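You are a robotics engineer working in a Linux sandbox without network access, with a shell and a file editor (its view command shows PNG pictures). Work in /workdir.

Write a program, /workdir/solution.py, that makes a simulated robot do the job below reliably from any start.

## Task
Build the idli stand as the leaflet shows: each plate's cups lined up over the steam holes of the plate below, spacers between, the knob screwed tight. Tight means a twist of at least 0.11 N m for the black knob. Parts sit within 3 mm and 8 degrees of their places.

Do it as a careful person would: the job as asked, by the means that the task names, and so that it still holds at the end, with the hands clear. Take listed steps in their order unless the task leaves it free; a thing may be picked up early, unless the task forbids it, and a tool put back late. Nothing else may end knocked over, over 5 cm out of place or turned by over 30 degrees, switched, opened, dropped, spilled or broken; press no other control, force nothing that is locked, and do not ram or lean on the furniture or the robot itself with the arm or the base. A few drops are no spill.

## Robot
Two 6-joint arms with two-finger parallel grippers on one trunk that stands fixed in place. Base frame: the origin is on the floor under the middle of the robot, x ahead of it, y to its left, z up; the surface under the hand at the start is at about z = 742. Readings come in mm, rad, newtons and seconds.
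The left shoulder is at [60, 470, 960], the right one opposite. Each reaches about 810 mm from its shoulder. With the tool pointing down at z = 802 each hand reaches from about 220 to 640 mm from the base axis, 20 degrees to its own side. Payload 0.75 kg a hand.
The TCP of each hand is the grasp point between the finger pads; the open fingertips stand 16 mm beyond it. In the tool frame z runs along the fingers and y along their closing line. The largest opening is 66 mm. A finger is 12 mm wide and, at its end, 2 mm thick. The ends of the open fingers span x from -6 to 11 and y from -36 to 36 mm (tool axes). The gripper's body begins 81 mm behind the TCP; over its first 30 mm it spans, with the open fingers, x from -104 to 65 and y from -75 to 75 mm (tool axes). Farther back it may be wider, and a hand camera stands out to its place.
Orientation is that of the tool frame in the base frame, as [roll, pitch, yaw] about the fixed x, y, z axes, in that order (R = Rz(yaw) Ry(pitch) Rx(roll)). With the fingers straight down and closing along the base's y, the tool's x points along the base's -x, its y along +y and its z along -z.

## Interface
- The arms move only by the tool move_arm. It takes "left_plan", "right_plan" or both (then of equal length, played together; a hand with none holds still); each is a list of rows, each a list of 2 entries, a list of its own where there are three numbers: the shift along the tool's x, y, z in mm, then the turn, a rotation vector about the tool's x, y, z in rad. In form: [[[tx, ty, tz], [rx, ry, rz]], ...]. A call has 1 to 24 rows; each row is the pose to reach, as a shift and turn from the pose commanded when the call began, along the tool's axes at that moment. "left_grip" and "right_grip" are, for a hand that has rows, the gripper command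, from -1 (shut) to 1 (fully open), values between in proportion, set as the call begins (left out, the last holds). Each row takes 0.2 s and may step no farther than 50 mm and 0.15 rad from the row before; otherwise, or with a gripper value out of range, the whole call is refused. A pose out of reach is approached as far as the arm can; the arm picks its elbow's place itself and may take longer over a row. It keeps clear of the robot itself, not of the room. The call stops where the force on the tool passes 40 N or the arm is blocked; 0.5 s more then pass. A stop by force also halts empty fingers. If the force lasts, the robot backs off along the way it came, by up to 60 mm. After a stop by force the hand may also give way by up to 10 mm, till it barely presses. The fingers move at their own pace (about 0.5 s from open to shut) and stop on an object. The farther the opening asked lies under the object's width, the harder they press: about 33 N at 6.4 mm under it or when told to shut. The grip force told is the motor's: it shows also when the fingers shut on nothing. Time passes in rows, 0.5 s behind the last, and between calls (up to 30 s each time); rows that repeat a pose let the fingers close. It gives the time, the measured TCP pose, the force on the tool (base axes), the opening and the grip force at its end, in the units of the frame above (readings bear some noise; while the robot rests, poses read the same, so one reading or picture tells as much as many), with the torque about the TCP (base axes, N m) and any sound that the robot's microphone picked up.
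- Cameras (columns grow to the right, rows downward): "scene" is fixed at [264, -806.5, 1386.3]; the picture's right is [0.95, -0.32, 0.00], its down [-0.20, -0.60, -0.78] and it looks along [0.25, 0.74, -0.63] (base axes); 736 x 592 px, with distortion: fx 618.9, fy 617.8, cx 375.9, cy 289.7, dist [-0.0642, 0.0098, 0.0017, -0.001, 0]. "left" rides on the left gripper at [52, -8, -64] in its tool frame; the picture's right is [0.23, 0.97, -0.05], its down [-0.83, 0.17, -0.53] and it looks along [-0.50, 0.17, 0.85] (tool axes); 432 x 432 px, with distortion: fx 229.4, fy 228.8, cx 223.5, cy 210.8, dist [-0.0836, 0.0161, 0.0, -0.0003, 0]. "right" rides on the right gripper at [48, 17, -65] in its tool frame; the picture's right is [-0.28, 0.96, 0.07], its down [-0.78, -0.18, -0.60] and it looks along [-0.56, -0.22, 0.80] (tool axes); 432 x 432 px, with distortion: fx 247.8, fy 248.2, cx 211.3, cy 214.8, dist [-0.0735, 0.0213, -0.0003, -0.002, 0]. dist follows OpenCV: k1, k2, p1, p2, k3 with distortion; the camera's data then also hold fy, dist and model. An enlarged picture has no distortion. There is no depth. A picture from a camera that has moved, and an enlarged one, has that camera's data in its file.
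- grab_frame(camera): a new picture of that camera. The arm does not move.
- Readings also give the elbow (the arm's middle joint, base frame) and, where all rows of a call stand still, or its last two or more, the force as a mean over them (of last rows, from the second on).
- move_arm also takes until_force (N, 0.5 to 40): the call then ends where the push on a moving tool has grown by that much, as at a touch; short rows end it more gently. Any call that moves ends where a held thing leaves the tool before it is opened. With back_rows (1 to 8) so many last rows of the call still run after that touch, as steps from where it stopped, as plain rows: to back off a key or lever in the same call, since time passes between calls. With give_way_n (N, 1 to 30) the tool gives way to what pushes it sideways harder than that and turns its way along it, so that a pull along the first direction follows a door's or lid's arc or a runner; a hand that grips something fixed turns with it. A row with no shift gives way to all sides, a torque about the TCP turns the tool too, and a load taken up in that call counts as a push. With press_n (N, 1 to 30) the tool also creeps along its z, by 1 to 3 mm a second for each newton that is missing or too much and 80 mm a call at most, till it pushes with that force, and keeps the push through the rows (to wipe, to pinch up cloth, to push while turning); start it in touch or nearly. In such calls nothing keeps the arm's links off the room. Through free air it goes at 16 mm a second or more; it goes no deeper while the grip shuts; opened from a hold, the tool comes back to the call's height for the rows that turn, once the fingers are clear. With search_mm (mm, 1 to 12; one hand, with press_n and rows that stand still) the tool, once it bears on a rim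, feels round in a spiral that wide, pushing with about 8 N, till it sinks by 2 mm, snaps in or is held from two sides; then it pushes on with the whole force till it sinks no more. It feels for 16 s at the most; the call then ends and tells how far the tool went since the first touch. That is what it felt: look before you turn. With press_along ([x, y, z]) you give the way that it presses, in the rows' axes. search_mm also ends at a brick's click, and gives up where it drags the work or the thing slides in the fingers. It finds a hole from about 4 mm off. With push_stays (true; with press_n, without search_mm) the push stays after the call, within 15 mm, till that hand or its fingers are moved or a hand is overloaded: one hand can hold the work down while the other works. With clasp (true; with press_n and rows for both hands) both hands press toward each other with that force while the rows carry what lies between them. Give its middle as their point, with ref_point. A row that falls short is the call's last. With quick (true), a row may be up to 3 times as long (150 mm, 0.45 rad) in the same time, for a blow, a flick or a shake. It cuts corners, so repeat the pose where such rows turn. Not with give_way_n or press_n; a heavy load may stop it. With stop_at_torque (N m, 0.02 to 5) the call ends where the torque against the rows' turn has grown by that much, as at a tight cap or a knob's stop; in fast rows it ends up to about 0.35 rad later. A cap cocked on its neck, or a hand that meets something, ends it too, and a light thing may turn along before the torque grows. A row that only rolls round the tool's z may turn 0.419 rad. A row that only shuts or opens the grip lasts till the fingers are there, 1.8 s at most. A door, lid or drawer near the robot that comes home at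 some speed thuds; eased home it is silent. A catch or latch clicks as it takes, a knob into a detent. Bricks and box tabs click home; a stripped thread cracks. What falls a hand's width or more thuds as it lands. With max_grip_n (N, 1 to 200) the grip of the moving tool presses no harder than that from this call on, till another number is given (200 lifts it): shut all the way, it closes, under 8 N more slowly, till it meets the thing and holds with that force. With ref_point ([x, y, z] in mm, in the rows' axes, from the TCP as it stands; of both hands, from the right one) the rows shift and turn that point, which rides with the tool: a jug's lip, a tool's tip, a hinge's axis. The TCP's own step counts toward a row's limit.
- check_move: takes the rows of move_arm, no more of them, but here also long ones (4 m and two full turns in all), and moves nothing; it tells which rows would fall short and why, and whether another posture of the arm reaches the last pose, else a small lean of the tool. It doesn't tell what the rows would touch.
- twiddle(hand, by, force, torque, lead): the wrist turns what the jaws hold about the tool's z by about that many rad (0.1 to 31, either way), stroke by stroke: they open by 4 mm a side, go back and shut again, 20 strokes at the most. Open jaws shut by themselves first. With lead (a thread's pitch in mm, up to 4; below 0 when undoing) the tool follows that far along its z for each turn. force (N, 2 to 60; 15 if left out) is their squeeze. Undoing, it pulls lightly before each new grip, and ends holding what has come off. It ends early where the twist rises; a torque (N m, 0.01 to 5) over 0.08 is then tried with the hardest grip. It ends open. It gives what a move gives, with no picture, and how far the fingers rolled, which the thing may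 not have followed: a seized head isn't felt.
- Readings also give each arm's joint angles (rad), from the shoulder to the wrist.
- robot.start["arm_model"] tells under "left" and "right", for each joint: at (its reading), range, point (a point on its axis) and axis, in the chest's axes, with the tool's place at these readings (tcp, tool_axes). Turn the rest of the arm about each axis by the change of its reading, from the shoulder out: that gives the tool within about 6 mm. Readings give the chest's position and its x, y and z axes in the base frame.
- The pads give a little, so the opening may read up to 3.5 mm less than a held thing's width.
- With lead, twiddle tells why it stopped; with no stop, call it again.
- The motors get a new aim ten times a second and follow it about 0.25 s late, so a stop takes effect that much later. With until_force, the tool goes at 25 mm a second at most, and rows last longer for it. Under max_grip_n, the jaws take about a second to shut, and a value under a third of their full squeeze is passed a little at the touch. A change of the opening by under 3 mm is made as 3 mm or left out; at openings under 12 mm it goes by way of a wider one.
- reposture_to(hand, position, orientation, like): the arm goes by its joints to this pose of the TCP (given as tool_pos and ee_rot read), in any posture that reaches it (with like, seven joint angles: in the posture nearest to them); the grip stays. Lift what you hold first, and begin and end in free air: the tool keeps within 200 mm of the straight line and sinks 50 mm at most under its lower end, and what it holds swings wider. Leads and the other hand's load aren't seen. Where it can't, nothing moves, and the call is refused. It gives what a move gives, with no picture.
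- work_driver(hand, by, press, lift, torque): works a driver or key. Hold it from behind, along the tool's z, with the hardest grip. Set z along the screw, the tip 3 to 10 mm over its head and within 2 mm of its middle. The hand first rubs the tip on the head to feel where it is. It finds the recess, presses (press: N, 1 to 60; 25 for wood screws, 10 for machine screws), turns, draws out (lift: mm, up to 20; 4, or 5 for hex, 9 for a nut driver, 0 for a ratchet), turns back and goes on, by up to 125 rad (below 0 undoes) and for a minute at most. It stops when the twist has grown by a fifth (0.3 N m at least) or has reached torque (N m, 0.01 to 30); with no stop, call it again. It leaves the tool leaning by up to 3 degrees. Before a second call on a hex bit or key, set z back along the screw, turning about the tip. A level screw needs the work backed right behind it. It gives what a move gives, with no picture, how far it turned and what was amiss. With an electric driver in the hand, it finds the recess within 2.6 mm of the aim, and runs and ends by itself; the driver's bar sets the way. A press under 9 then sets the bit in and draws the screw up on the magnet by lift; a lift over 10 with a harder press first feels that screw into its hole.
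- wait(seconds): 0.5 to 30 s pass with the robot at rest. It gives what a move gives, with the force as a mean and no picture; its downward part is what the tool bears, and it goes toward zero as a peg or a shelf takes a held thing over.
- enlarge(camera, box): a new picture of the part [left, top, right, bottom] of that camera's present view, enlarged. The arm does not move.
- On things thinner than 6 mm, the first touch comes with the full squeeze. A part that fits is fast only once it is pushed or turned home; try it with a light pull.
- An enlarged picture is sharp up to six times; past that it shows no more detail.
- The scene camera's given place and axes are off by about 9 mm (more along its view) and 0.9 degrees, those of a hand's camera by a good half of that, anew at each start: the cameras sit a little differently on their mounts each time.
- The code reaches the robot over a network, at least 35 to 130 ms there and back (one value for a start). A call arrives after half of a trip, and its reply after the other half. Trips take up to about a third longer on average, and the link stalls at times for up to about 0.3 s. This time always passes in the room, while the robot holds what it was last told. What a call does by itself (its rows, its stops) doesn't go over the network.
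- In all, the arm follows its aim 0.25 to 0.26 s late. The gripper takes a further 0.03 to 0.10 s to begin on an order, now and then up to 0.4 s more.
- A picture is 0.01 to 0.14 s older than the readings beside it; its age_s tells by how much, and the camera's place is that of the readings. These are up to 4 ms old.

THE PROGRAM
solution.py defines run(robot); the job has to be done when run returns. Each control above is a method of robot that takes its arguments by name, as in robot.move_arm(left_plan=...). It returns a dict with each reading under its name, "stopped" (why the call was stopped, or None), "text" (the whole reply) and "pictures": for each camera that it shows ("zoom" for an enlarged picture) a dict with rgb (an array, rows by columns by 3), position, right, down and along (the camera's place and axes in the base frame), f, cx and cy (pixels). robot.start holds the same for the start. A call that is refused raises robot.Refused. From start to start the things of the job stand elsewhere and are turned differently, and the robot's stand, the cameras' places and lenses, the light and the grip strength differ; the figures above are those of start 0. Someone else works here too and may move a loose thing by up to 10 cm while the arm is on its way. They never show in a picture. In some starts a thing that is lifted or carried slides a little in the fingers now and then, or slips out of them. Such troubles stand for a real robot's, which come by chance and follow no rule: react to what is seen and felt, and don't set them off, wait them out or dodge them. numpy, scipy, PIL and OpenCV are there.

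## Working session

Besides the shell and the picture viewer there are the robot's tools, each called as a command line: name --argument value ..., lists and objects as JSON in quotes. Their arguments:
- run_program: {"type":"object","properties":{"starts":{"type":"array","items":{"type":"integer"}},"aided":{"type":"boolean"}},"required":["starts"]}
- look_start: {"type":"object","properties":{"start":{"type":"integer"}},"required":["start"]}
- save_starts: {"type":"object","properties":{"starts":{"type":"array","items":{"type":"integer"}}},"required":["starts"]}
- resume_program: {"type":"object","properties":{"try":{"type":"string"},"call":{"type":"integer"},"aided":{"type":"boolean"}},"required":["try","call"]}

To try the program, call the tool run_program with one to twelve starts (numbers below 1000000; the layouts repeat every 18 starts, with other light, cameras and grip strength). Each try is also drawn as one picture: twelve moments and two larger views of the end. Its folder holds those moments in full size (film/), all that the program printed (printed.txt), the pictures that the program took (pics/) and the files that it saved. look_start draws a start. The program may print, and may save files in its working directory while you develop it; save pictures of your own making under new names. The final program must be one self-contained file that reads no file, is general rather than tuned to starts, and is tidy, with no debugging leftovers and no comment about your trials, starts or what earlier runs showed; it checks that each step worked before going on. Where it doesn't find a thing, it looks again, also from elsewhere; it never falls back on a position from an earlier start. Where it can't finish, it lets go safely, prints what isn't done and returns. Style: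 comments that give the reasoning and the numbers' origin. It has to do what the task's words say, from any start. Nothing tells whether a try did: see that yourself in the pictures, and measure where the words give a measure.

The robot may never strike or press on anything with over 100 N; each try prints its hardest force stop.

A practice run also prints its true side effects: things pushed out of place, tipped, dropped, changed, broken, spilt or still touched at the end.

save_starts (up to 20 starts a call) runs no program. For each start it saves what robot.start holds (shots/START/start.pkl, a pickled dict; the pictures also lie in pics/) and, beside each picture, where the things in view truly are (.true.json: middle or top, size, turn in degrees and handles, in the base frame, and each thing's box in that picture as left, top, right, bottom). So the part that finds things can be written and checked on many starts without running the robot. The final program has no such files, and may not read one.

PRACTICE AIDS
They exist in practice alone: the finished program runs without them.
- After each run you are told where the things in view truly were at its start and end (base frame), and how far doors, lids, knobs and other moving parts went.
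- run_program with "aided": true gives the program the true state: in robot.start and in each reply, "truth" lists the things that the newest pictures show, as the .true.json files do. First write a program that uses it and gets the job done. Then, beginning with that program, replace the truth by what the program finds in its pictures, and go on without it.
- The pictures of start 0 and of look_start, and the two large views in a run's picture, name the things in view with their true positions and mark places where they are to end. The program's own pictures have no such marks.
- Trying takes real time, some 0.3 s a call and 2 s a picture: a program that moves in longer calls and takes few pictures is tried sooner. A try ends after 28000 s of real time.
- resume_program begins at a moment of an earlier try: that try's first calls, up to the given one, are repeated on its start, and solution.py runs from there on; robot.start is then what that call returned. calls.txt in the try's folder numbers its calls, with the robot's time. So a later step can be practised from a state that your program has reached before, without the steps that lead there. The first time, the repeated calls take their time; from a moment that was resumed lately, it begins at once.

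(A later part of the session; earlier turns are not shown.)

View /tmp/m0.png

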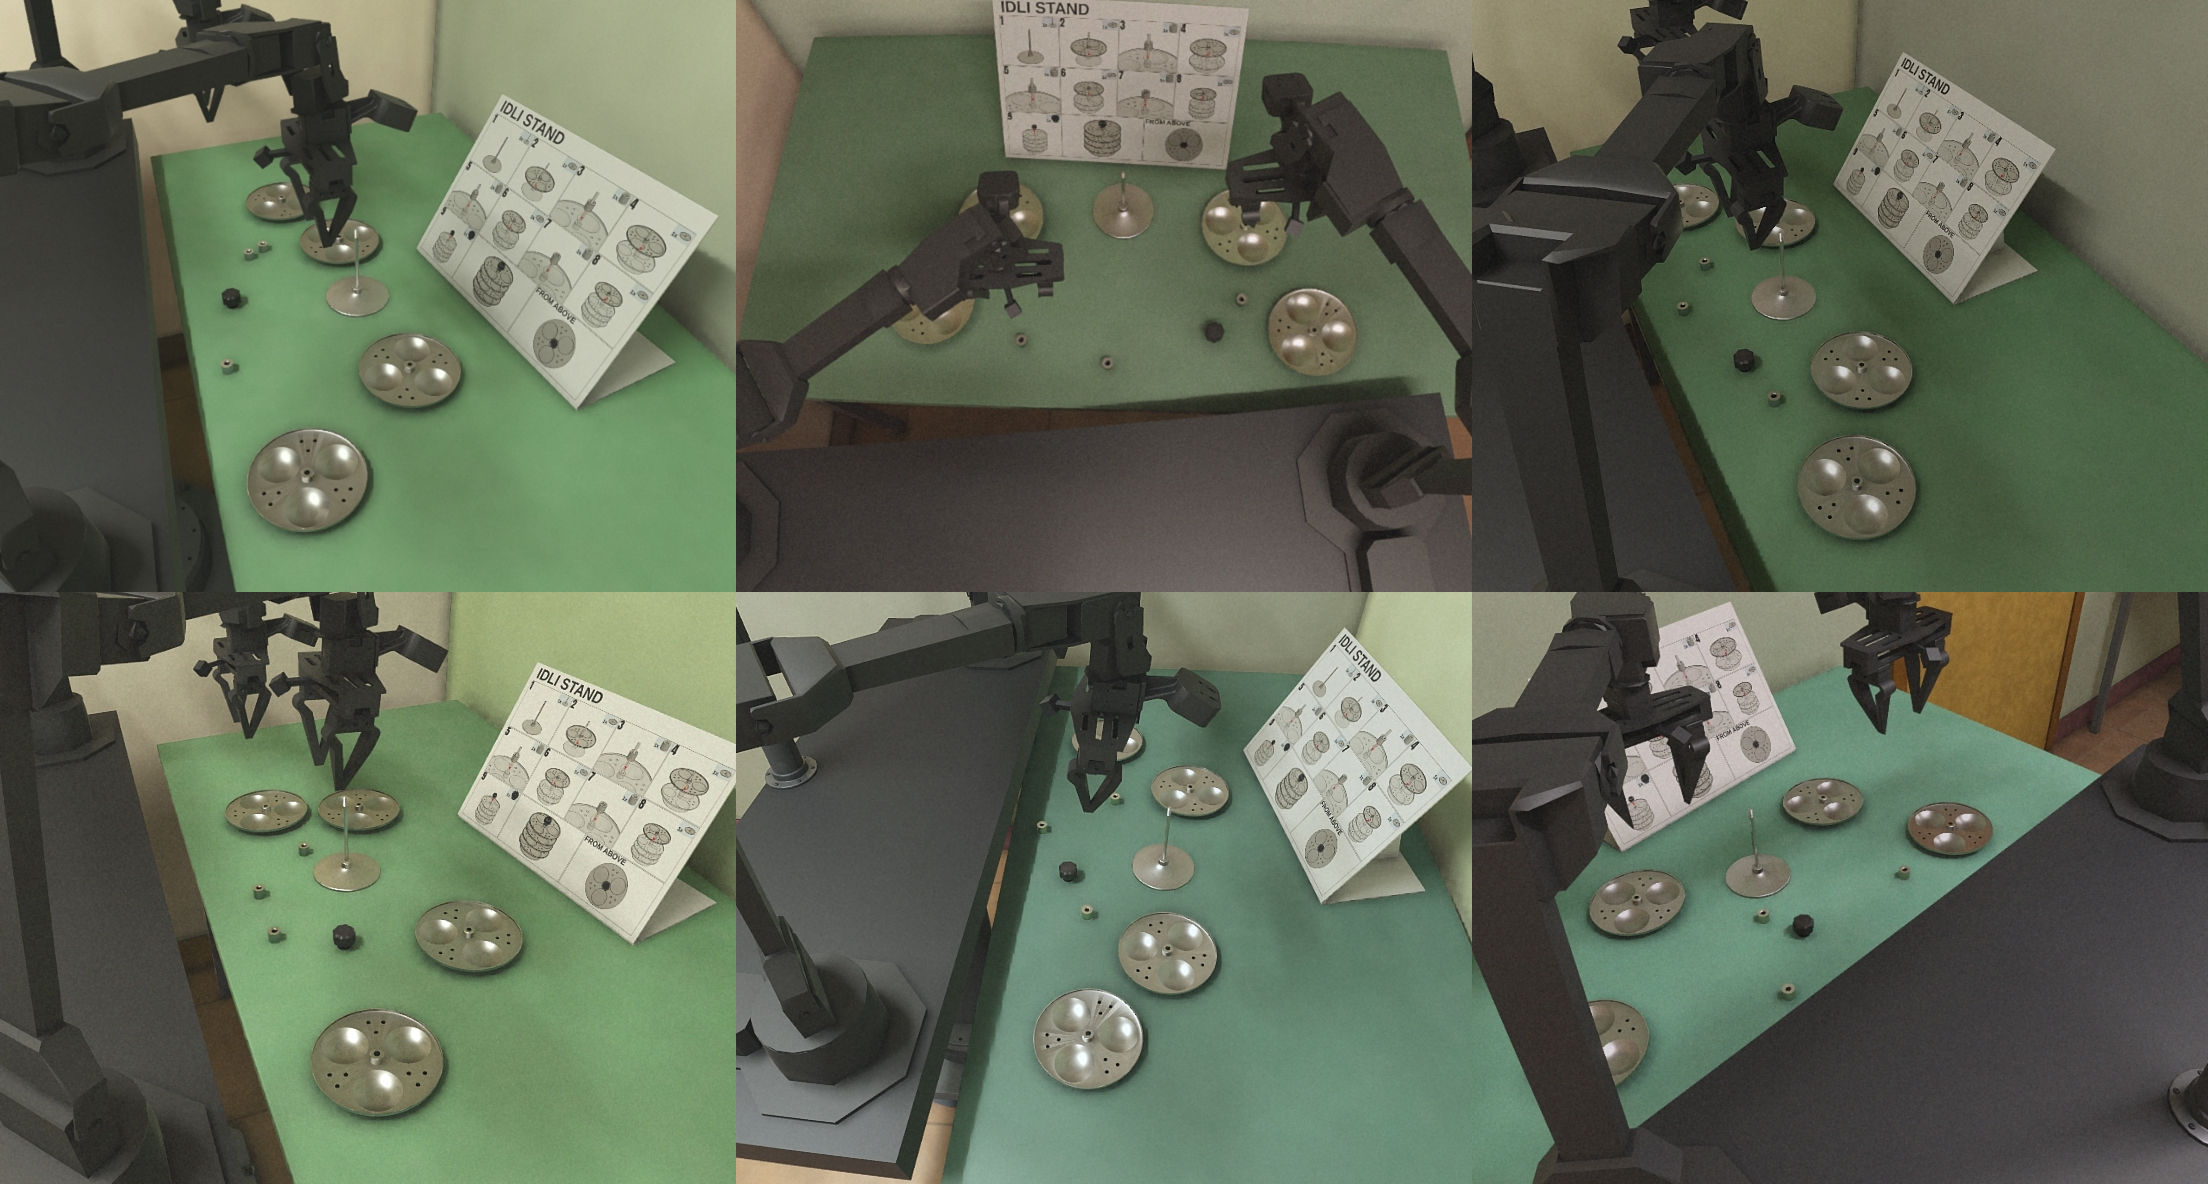

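View /tmp/m1.png

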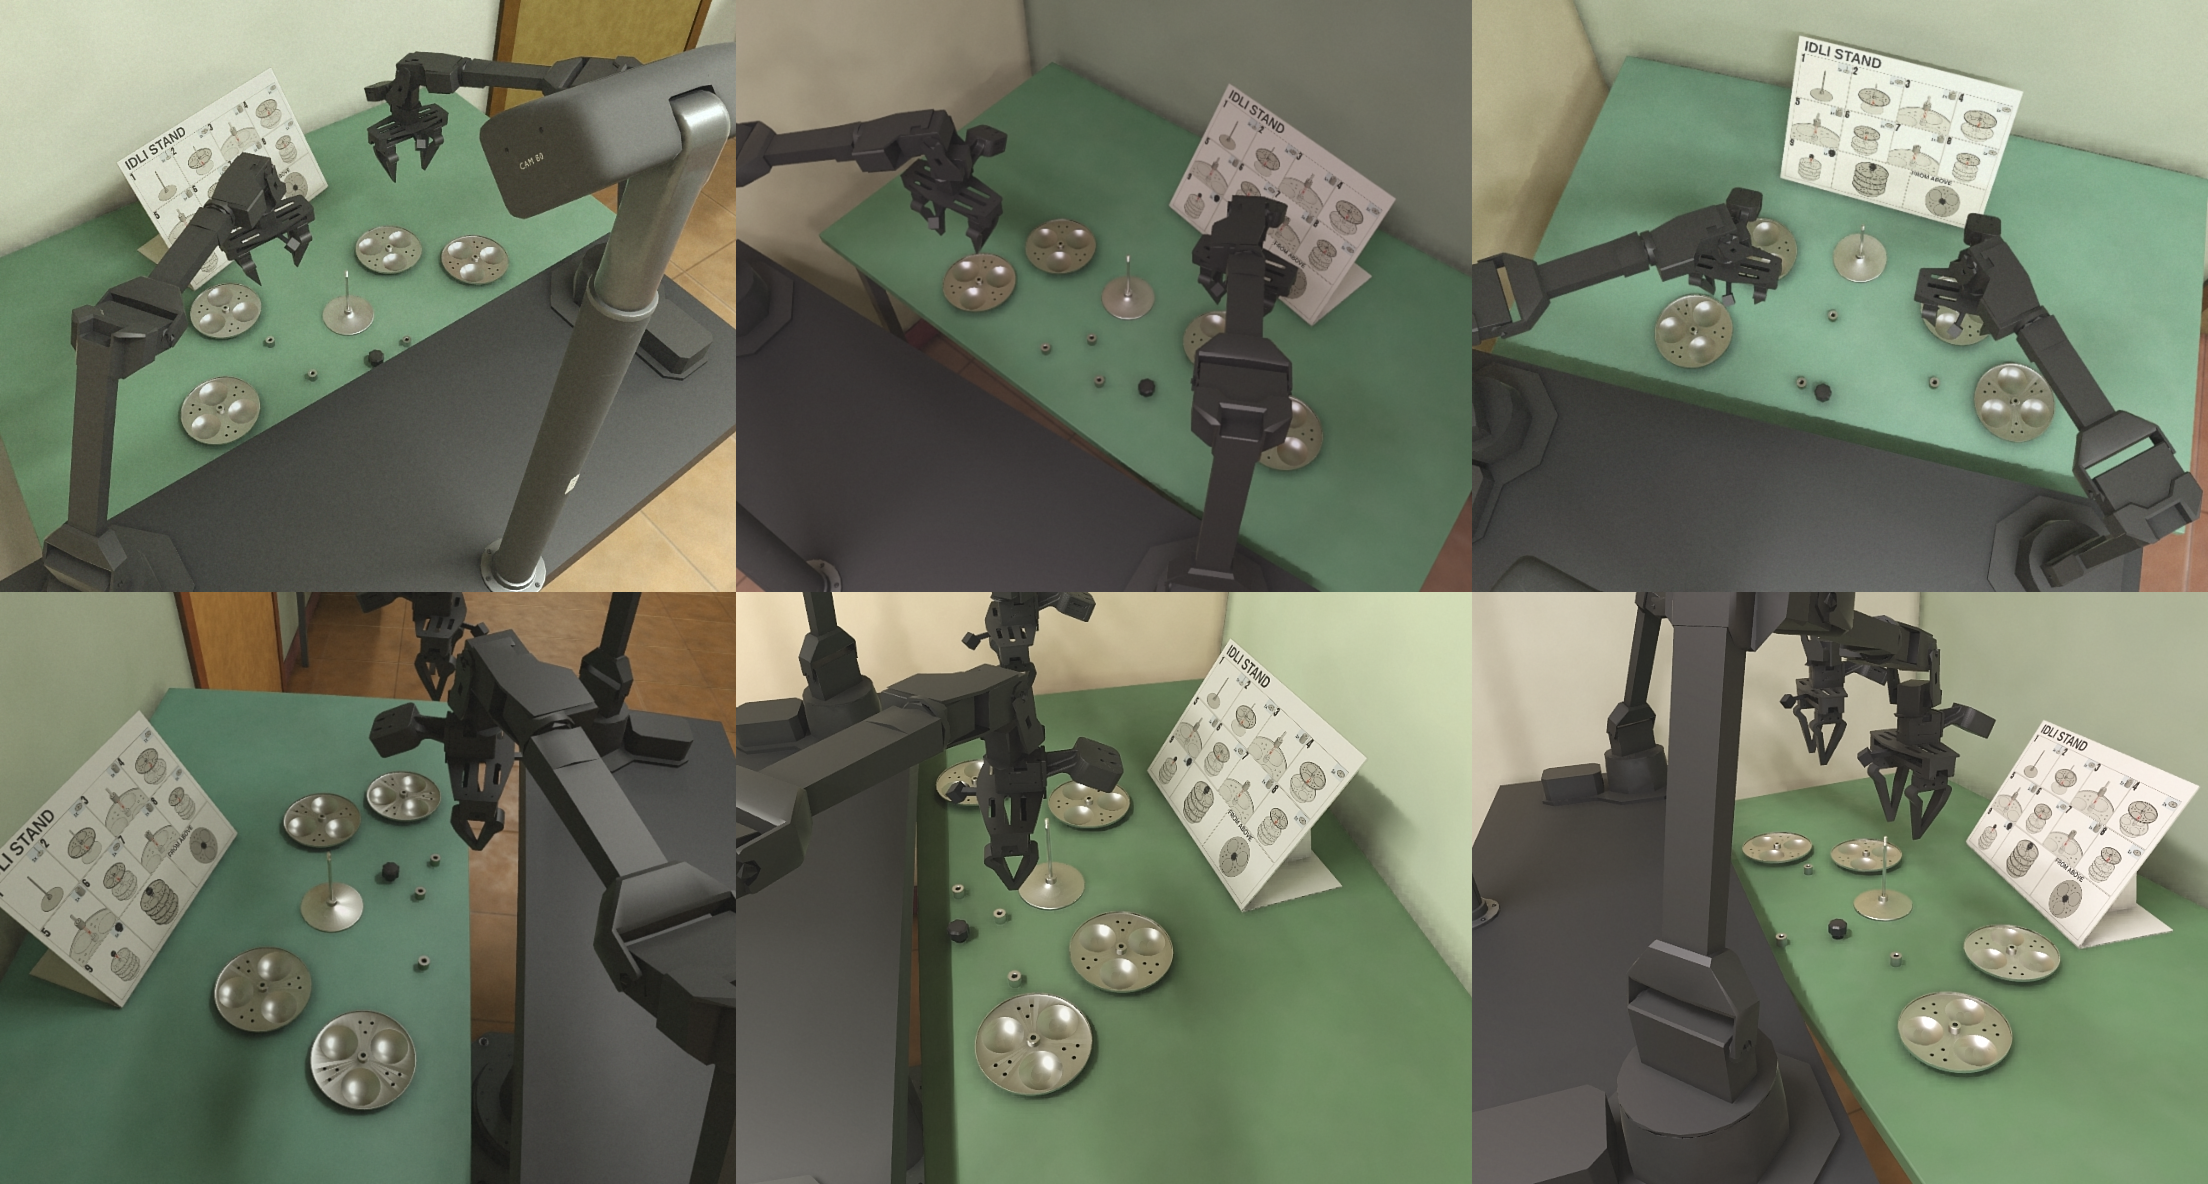

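View /tmp/m2.png

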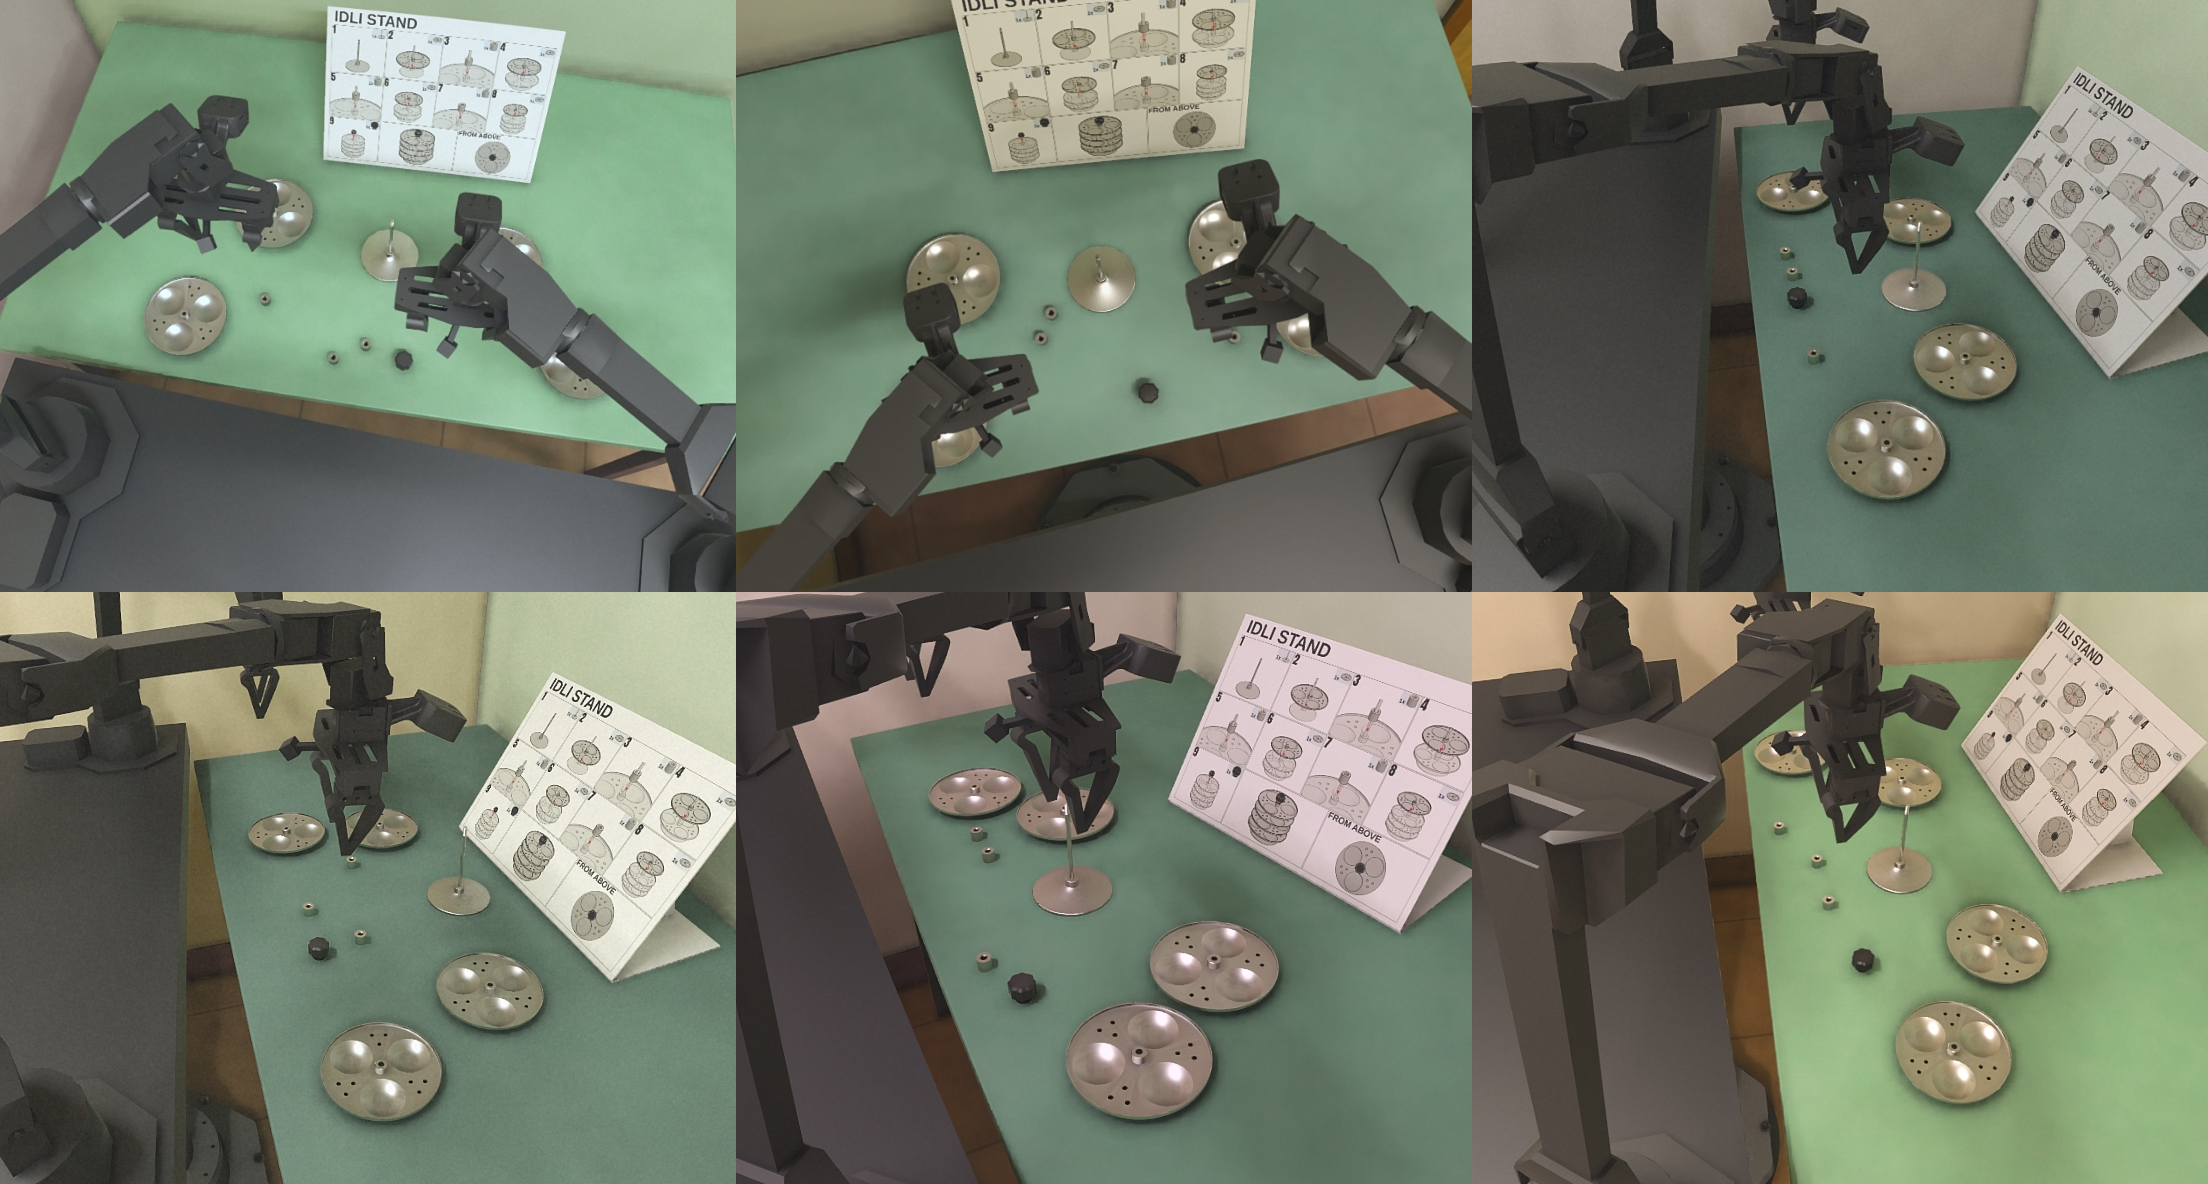

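```bash
cd /workdir && cat > solution.py <<'EOF'
def run(robot):
    for box in ([416,93,719,411],[470,110,600,220],[550,150,720,290],[420,180,550,320],[510,240,660,390],[246,427,367,532],[285,450,330,495],[325,222,395,320],[340,222,375,257],[340,275,375,310],[215,282,250,317],[212,350,244,382],[240,175,320,230]):
        r=robot.enlarge(camera="scene",box=box)
        p=r["pictures"]["zoom"]
        print(box,{k:(v if k!='rgb' else v.shape) for k,v in p.items()})
    print(r["text"])
    print(r.keys())
    r=robot.grab_frame(camera="left")
    print(r["text"]); print(r.keys())
    r=robot.move_arm(left_plan=[[[0,0,10],[0,0,0]]])
    print(r["text"]); print(r.keys(), r["pictures"].keys())
    print(r.get("truth"))
    r=robot.check_move(left_plan=[[[0,0,200],[0,0,0]],[[-500,0,200],[0,0,0]]])
    print(r)
    r=robot.wait(seconds=0.5)
    print(r)
    print([a for a in dir(robot) if not a.startswith('_')])
EOF
```

```text
(no output)
```

run_program --starts '[0]' --aided true

```text
start 0: the program ran to its end; ended at 4 s after 17 calls; force stops 0; side effects: none; picture: runs/002_start0/film.png
truly, at the start (base frame, mm): idli stand foot middle [493.0, -49.0, 808.0], turned -9.0 degrees; idli plate middle [507.0, 101.0, 752.0], turned -77.0 degrees; steel spacer middle [344.0, 114.0, 750.0], turned 44.0 degrees; idli plate middle [509.0, -240.0, 752.0], turned -27.0 degrees; steel spacer middle [372.0, 131.0, 750.0], turned 6.0 degrees; idli plate middle [439.0, 274.0, 752.0], turned -4.0 degrees; steel spacer middle [266.0, -149.0, 750.0], turned -101.0 degrees; idli plate middle [328.0, -366.0, 752.0], turned -75.0 degrees; black knob middle [295.0, -5.0, 755.0], turned -92.0 degrees; leaflet middle [761.0, -154.0, 876.0], turned -82.0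 degrees
truly, at the end (base frame, mm): idli stand foot middle [493.0, -49.0, 808.0], turned -9.0 degrees; idli plate middle [507.0, 101.0, 752.0], turned -77.0 degrees; steel spacer middle [344.0, 114.0, 750.0], turned 44.0 degrees; idli plate middle [509.0, -240.0, 752.0], turned -27.0 degrees; steel spacer middle [372.0, 131.0, 750.0], turned 6.0 degrees; idli plate middle [439.0, 274.0, 752.0], turned -4.0 degrees; steel spacer middle [266.0, -149.0, 750.0], turned -101.0 degrees; idli plate middle [328.0, -366.0, 752.0], turned -75.0 degrees; black knob middle [295.0, -5.0, 755.0], turned -92.0 degrees; leaflet middle [761.0, -154.0, 876.0], turned -82.0 degrees
angles: [0.654, 0.241, 0.0, 1.435, 0.003, 1.48, 0.649]\nright_elbow: [163.0, -390.9, 1237.1]\nchest position: [0.0, 0.1, 959.8]\nchest axes: [[1.0, 0.0, 0.0], [0.0, 1.0, 0.0], [0.0, 0.0, 1.0]]', 'time': 3.5, 'left_tool_pos': [319.5, 151.5, 1011.1], 'left_ee_rot': [3.135, -0.005, 3.14], 'left_ft_force': [2.6, -2.1, 3.6], 'left_mean force': [2.08, -2.77, 3.05], 'left_moment': [0.1, 0.18, 0.05], 'left_gripper_width': 65.9, 'left_finger_force': 0.1, 'left_joint angles': [0.888, 0.188, 0.0, 1.492, 0.0, 1.471, 0.885], 'left_elbow': [132.1, 381.1, 1244.0], 'right_tool_pos': [396.7, -210.9, 1005.9], 'right_ee_rot': [-3.135, -0.012, -3.138], 'right_ft_force': [-2.2, -1.9, -1.5], 'right_mean force': [-1.91, -1.37, -1.41], 'right_moment': [-0.01, -0.13, 0.03], 'right_gripper_width': 65.9, 'right_finger_force': 0.1, 'right_joint angles': [0.654, 0.241, 0.0, 1.435, 0.003, 1.48, 0.649], 'right_elbow': [163.0, -390.9, 1237.1], 'chest position': [0.0, 0.1, 959.8], 'chest axes': [[1.0, 0.0, 0.0], [0.0, 1.0, 0.0], [0.0, 0.0, 1.0]], 'truth': [{'name': 'idli stand foot', 'centre': [493.0, -49.0, 808.0], 'size': [104.0, 104.0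, 132.0], 'yaw': -9.0, 'tilt': 0, 'foot_top_z': [742.0, 874.0]}, {'name': 'idli plate', 'centre': [507.0, 101.0, 752.0], 'size': [143.0, 143.0, 20.0], 'yaw': -77.0, 'tilt': 0, 'foot_top_z': [742.0, 762.0]}, {'name': 'steel spacer', 'centre': [344.0, 114.0, 750.0], 'size': [17.0, 17.0, 15.0], 'yaw': 44.0, 'tilt': 0, 'foot_top_z': [742.0, 757.0]}, {'name': 'idli plate', 'centre': [509.0, -240.0, 752.0], 'size': [143.0, 143.0, 20.0], 'yaw': -27.0, 'tilt': 0, 'foot_top_z': [742.0, 762.0]}, {'name': 'steel spacer', 'centre': [372.0, 131.0, 750.0], 'size': [17.0, 17.0, 15.0], 'yaw': 6.0, 'tilt': 0, 'foot_top_z': [742.0, 757.0]}, {'name': 'idli plate', 'centre': [439.0, 274.0, 752.0], 'size': [143.0, 143.0, 20.0], 'yaw': -4.0, 'tilt': 0, 'foot_top_z': [742.0, 762.0]}, {'name': 'steel spacer', 'centre': [266.0, -149.0, 750.0], 'size': [17.0, 17.0, 15.0], 'yaw': -101.0, 'tilt': 0, 'foot_top_z': [742.0, 757.0]}, {'name': 'idli plate', 'centre': [328.0, -366.0, 752.0], 'size': [143.0, 143.0, 20.0], 'yaw': -75.0, 'tilt': 0, 'foot_top_z': [742.0, 762.0]}, {'name': 'black knob', 'centre': [295.0, -5.0, 755.0], 'size': [29.0, 29.0, 26.0], 'yaw': -92.0, 'tilt': 0, 'foot_top_z': [742.0, 768.0]}, {'name': 'leaflet', 'centre': [761.0, -154.0, 876.0], 'size': [423.0, 194.0, 267.0], 'yaw': -82.0, 'tilt': 0, 'foot_top_z': [742.0, 1009.0]}], 'pictures': {}}
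['Refused', 'start']
```

```bash
cd /workdir && ls -R runs/002_start0 | head -80; cut -c1-900 runs/002_start0/printed.txt; cat runs/002_start0/calls.txt
```

```text
runs/002_start0:
calls.txt
film
film.png
pics
printed.txt
solution.py

runs/002_start0/film:
00_0s.png
01_0s.png
02_0s.png
03_0s.png
04_0s.png
05_0s.png
06_4s.png
07_4s.png
08_4s.png
09_4s.png
10_4s.png
11_4s.png

runs/002_start0/pics:
000_left.json
000_left.png
000_right.json
000_right.png
000_scene.json
000_scene.png
001_zoom.json
001_zoom.png
002_zoom.json
002_zoom.png
003_zoom.json
003_zoom.png
004_zoom.json
004_zoom.png
005_zoom.json
005_zoom.png
006_zoom.json
006_zoom.png
007_zoom.json
007_zoom.png
008_zoom.json
008_zoom.png
009_zoom.json
009_zoom.png
010_zoom.json
010_zoom.png
011_zoom.json
011_zoom.png
012_zoom.json
012_zoom.png
013_zoom.json
013_zoom.png
014_left.json
014_left.png
[416, 93, 719, 411] {'position': array([ 264. , -806.5, 1386.3]), 'right': array([ 0.9479, -0.3184,  0.    ]), 'down': array([-0.2005, -0.5969, -0.7768]), 'along': array([ 0.2474,  0.7364, -0.6297]), 'f': 1113.8, 'cx': 24.9, 'cy': 365.7, 'age_s': 0.094, 'rgb': (589, 736, 3)}
[470, 110, 600, 220] {'position': array([ 264. , -806.5, 1386.3]), 'right': array([ 0.9479, -0.3184,  0.    ]), 'down': array([-0.2005, -0.5969, -0.7768]), 'along': array([ 0.2474,  0.7364, -0.6297]), 'f': 3223.8, 'cx': -471.2, 'cy': 953.8, 'age_s': 0.07, 'rgb': (589, 736, 3)}
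[550, 150, 720, 290] {'position': array([ 264. , -806.5, 1386.3]), 'right': array([ 0.9479, -0.3184,  0.    ]), 'down': array([-0.2005, -0.5969, -0.7768]), 'along': array([ 0.2474,  0.7364, -0.6297]), 'f': 2526.8, 'cx': -710.4, 'cy': 587.7, 'age_s': 0.094, 'rgb': (589, 736, 3)}
[420, 180, 550, 320] {'position': array([ 264. , -806.5, 1386.3]), 'right': array([ 0.9479, -0.3184,  0.    ]), 'down': array([-0.2005, -0.5969, -0.7768]), 'along': array([ 0.2474,  0.7364, -0.6297]), 'f': 2579.0, 'cx': -90.1, 'cy': 462.0, 'age_s': 0.07, 'rgb': (589, 736, 3)}
[510, 240, 660, 390] {'position': array([ 264. , -806.5, 1386.3]), 'right': array([ 0.9479, -0.3184,  0.    ]), 'down': array([-0.2005, -0.5969, -0.7768]), 'along': array([ 0.2474,  0.7364, -0.6297]), 'f': 2388.8, 'cx': -449.0, 'cy': 195.8, 'age_s': 0.103, 'rgb': (589, 736, 3)}
[246, 427, 367, 532] {'position': array([ 264. , -806.5, 1386.3]), 'right': array([ 0.9479, -0.3184,  0.    ]), 'down': array([-0.2005, -0.5969, -0.7768]), 'along': array([ 0.2474,  0.7364, -0.6297]), 'f': 3394.0, 'cx': 751.8, 'cy': -755.6, 'age_s': 0.06, 'rgb': (589, 736, 3)}
[285, 450, 330, 495] {'position': array([ 264. , -806.5, 1386.3]), 'right': array([ 0.9479, -0.3184,  0.    ]), 'down': array([-0.2005, -0.5969, -0.7768]), 'along': array([ 0.2474,  0.7364, -0.6297]), 'f': 7944.8, 'cx': 1250.5, 'cy': -2067.5, 'age_s': 0.103, 'rgb': (589, 736, 3)}
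[325, 222, 395, 320] {'position': array([ 264. , -806.5, 1386.3]), 'right': array([ 0.9479, -0.3184,  0.    ]), 'down': array([-0.2005, -0.5969, -0.7768]), 'along': array([ 0.2474,  0.7364, -0.6297]), 'f': 3708.5, 'cx': 463.1, 'cy': 407.0, 'age_s': 0.079, 'rgb': (589, 736, 3)}
[340, 222, 375, 257] {'position': array([ 264. , -806.5, 1386.3]), 'right': array([ 0.9479, -0.3184,  0.    ]), 'down': array([-0.2005, -0.5969, -0.7768]), 'along': array([ 0.2474,  0.7364, -0.6297]), 'f': 9223.0, 'cx': 641.8, 'cy': 1045.0, 'age_s': 0.103, 'rgb': (589, 736, 3)}
[340, 275, 375, 310] {'position': array([ 264. , -806.5, 1386.3]), 'right': array([ 0.9479, -0.3184,  0.    ]), 'down': array([-0.2005, -0.5969, -0.7768]), 'along': array([ 0.2474,  0.7364, -0.6297]), 'f': 9223.0, 'cx': 641.8, 'cy': 252.7, 'age_s': 0.059, 'rgb': (589, 736, 3)}
[215, 282, 250, 317] {'position': array([ 264. , -806.5, 1386.3]), 'right': array([ 0.9479, -0.3184,  0.    ]), 'down': array([-0.2005, -0.5969, -0.7768]), 'along': array([ 0.2474,  0.7364, -0.6297]), 'f': 9223.0, 'cx': 2511.3, 'cy': 148.4, 'age_s': 0.082, 'rgb': (589, 736, 3)}
[212, 350, 244, 382] {'position': array([ 264. , -806.5, 1386.3]), 'right': array([ 0.9479, -0.3184,  0.    ]), 'down': array([-0.2005, -0.5969, -0.7768]), 'along': array([ 0.2474,  0.7364, -0.6297]), 'f': 9223.0, 'cx': 2579.7, 'cy': -848.7, 'age_s': 0.105, 'rgb': (589, 736, 3)}
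[240, 175, 320, 230] {'position': array([ 264. , -806.5, 1386.3]), 'right': array([ 0.9479, -0.3184,  0.    ]), 'down': array([-0.2005, -0.5969, -0.7768]), 'along': array([ 0.2474,  0.7364, -0.6297]), 'f': 5647.7, 'cx': 1246.1, 'cy': 1094.9, 'age_s': 0.062, 'rgb': (589, 736, 3)}
9.13 times; it has an f, cx and cy of its own
dict_keys(['stopped', 'text', '9.13 times; it has an f, cx and cy of its own', 'truth', 'pictures'])
taken
dict_keys(['stopped', 'text', 'taken', 'truth', 'pictures'])
time: 2.4
left_tool_pos: [319.5, 151.5, 1011.3]
left_ee_rot: [3.133, -0.005, 3.14]
left_ft_force: [1.8, -2.8, 3.3]
left_moment: [0.11, 0.14, 0.01]
left_gripper_width: 65.9
left_finger_force: 0.0
left_joint angles: [0.888, 0.188, 0.0, 1.492, 0.0, 1.471, 0.885]
left_elbow: [132.1, 381.1, 1244.0]
right_tool_pos: [396.7, -210.9, 1005.9]
right_ee_rot: [-3.135, -0.012, -3.138]
right_ft_force: [-1.6, -0.9, -1.5]
right_moment: [-0.01, -0.15, 0.04]
right_gripper_width: 65.9
right_finger_force: 0.1
right_joint angles: [0.654, 0.241, 0.0, 1.435, 0.003, 1.48, 0.649]
right_elbow: [163.0, -390.9, 1237.1]
left joints allow a turn about the tool's z of: [3.84, -2.094]
chest position: [0.0, 0.1, 959.8]
chest axes: [[1.0, 0.0, 0.0], [0.0, 1.0, 0.0], [0.0, 0.0, 1.0]]
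dict_keys(['stopped', 'text', 'time', 'left_tool_pos', 'left_ee_rot', 'left_ft_force', 'left_moment', 'left_gripper_width', 'left_finger_force', 'left_joint angles', 'left_elbow', 'right_tool_pos', 'right_ee_rot', 'right_ft_force', 'right_moment', 'right_gripper_width', 'right_finger_force', 'right_joint angles', 'right_elbow', "left joints allow a turn about the tool's z of", 'chest position', 'chest axes', 'truth', 'pictures']) dict_keys([])
[{'name': 'idli stand foot', 'centre': [493.0, -49.0, 808.0], 'size': [104.0, 104.0, 132.0], 'yaw': -9.0, 'tilt': 0, 'foot_top_z': [742.0, 874.0]}, {'name': 'idli plate', 'centre': [507.0, 101.0, 752.0], 'size': [143.0, 143.0, 20.0], 'yaw': -77.0, 'tilt': 0, 'foot_top_z': [742.0, 762.0]}, {'name': 'steel spacer', 'centre': [344.0, 114.0, 750.0], 'size': [17.0, 17.0, 15.0], 'yaw': 44.0, 'tilt': 0, 'foot_top_z': [742.0, 757.0]}, {'name': 'idli plate', 'centre': [509.0, -240.0, 752.0], 'size': [143.0, 143.0, 20.0], 'yaw': -27.0, 'tilt': 0, 'foot_top_z': [742.0, 762.0]}, {'name': 'steel spacer', 'centre': [372.0, 131.0, 750.0], 'size': [17.0, 17.0, 15.0], 'yaw': 6.0, 'tilt': 0, 'foot_top_z': [742.0, 757.0]}, {'name': 'idli plate', 'centre': [439.0, 274.0, 752.0], 'size': [143.0, 143.0, 20.0], 'yaw': -4.0, 'tilt': 0, 'foot_top_z': [742.0, 762.0]}, {'name': 'steel spacer', 'centre': [266.0, -1
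{'stopped': None, 'text': 'left hand would fall short: row 2 (row 2: joint 2 at its end (1 is at the shoulder); short by 248.0 mm and 0.0 rad; no clear posture reaches the last pose from here)', 'left hand would fall short': 'row 2 (row 2: joint 2 at its end (1 is at the shoulder); short by 248.0 mm and 0.0 rad; no clear posture reaches the last pose from here)', 'truth': [{'name': 'idli stand foot', 'centre': [493.0, -49.0, 808.0], 'size': [104.0, 104.0, 132.0], 'yaw': -9.0, 'tilt': 0, 'foot_top_z': [742.0, 874.0]}, {'name': 'idli plate', 'centre': [507.0, 101.0, 752.0], 'size': [143.0, 143.0, 20.0], 'yaw': -77.0, 'tilt': 0, 'foot_top_z': [742.0, 762.0]}, {'name': 'steel spacer', 'centre': [344.0, 114.0, 750.0], 'size': [17.0, 17.0, 15.0], 'yaw': 44.0, 'tilt': 0, 'foot_top_z': [742.0, 757.0]}, {'name': 'idli plate', 'centre': [509.0, -240.0, 752.0], 'size': [143.0, 143.0, 20.0], 'yaw': 
{'stopped': None, 'text': 'time: 3.5\nleft_tool_pos: [319.5, 151.5, 1011.1]\nleft_ee_rot: [3.135, -0.005, 3.14]\nleft_ft_force: [2.6, -2.1, 3.6]\nleft_mean force: [2.08, -2.77, 3.05]\nleft_moment: [0.1, 0.18, 0.05]\nleft_gripper_width: 65.9\nleft_finger_force: 0.1\nleft_joint angles: [0.888, 0.188, 0.0, 1.492, 0.0, 1.471, 0.885]\nleft_elbow: [132.1, 381.1, 1244.0]\nright_tool_pos: [396.7, -210.9, 1005.9]\nright_ee_rot: [-3.135, -0.012, -3.138]\nright_ft_force: [-2.2, -1.9, -1.5]\nright_mean force: [-1.91, -1.37, -1.41]\nright_moment: [-0.01, -0.13, 0.03]\nright_gripper_width: 65.9\nright_finger_force: 0.1\nright_joint angles: [0.654, 0.241, 0.0, 1.435, 0.003, 1.48, 0.649]\nright_elbow: [163.0, -390.9, 1237.1]\nchest position: [0.0, 0.1, 959.8]\nchest axes: [[1.0, 0.0, 0.0], [0.0, 1.0, 0.0], [0.0, 0.0, 1.0]]', 'time': 3.5, 'left_tool_pos': [319.5, 151.5, 1011.1], 'left_ee_rot': [3.135, -0
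['Refused', 'start']
1 0.1 s enlarge
2 0.2 s enlarge
3 0.3 s enlarge
4 0.4 s enlarge
5 0.5 s enlarge
6 0.6 s enlarge
7 0.7 s enlarge
8 0.8 s enlarge
9 0.9 s enlarge
10 1.0 s enlarge
11 1.1 s enlarge
12 1.2 s enlarge
13 1.2 s enlarge
14 1.6 s grab_frame
15 2.4 s move_arm
16 2.5 s check_move
17 3.5 s wait
```

```bash
cd /workdir && mkdir -p dev && cat > dev/mont.py <<'EOF'
import sys,cv2,numpy as np
# usage: mont.py out cols width files...
out,cols,w=sys.argv[1],int(sys.argv[2]),int(sys.argv[3])
ims=[]
for f in sys.argv[4:]:
    im=cv2.imread(f); h=int(im.shape[0]*w/im.shape[1]); im=cv2.resize(im,(w,h),interpolation=cv2.INTER_AREA if w<im.shape[1] else cv2.INTER_CUBIC)
    cv2.putText(im,f.split('/')[-1][:-4],(3,14),0,0.5,(0,255,255),1); ims.append(im)
H=max(i.shape[0] for i in ims)
ims=[np.pad(i,((0,H-i.shape[0]),(0,0),(0,0))) for i in ims]
while len(ims)%cols: ims.append(np.zeros_like(ims[0]))
cv2.imwrite(out,np.vstack([np.hstack(ims[i:i+cols]) for i in range(0,len(ims),cols)]))
EOF
P=runs/002_start0/pics; python3 dev/mont.py /tmp/a.png 2 736 $P/00[2345]_zoom.png; python3 dev/mont.py /tmp/b.png 3 600 $P/00[6789]_zoom.png $P/01[0123]_zoom.png
```

```text
(no output)
```

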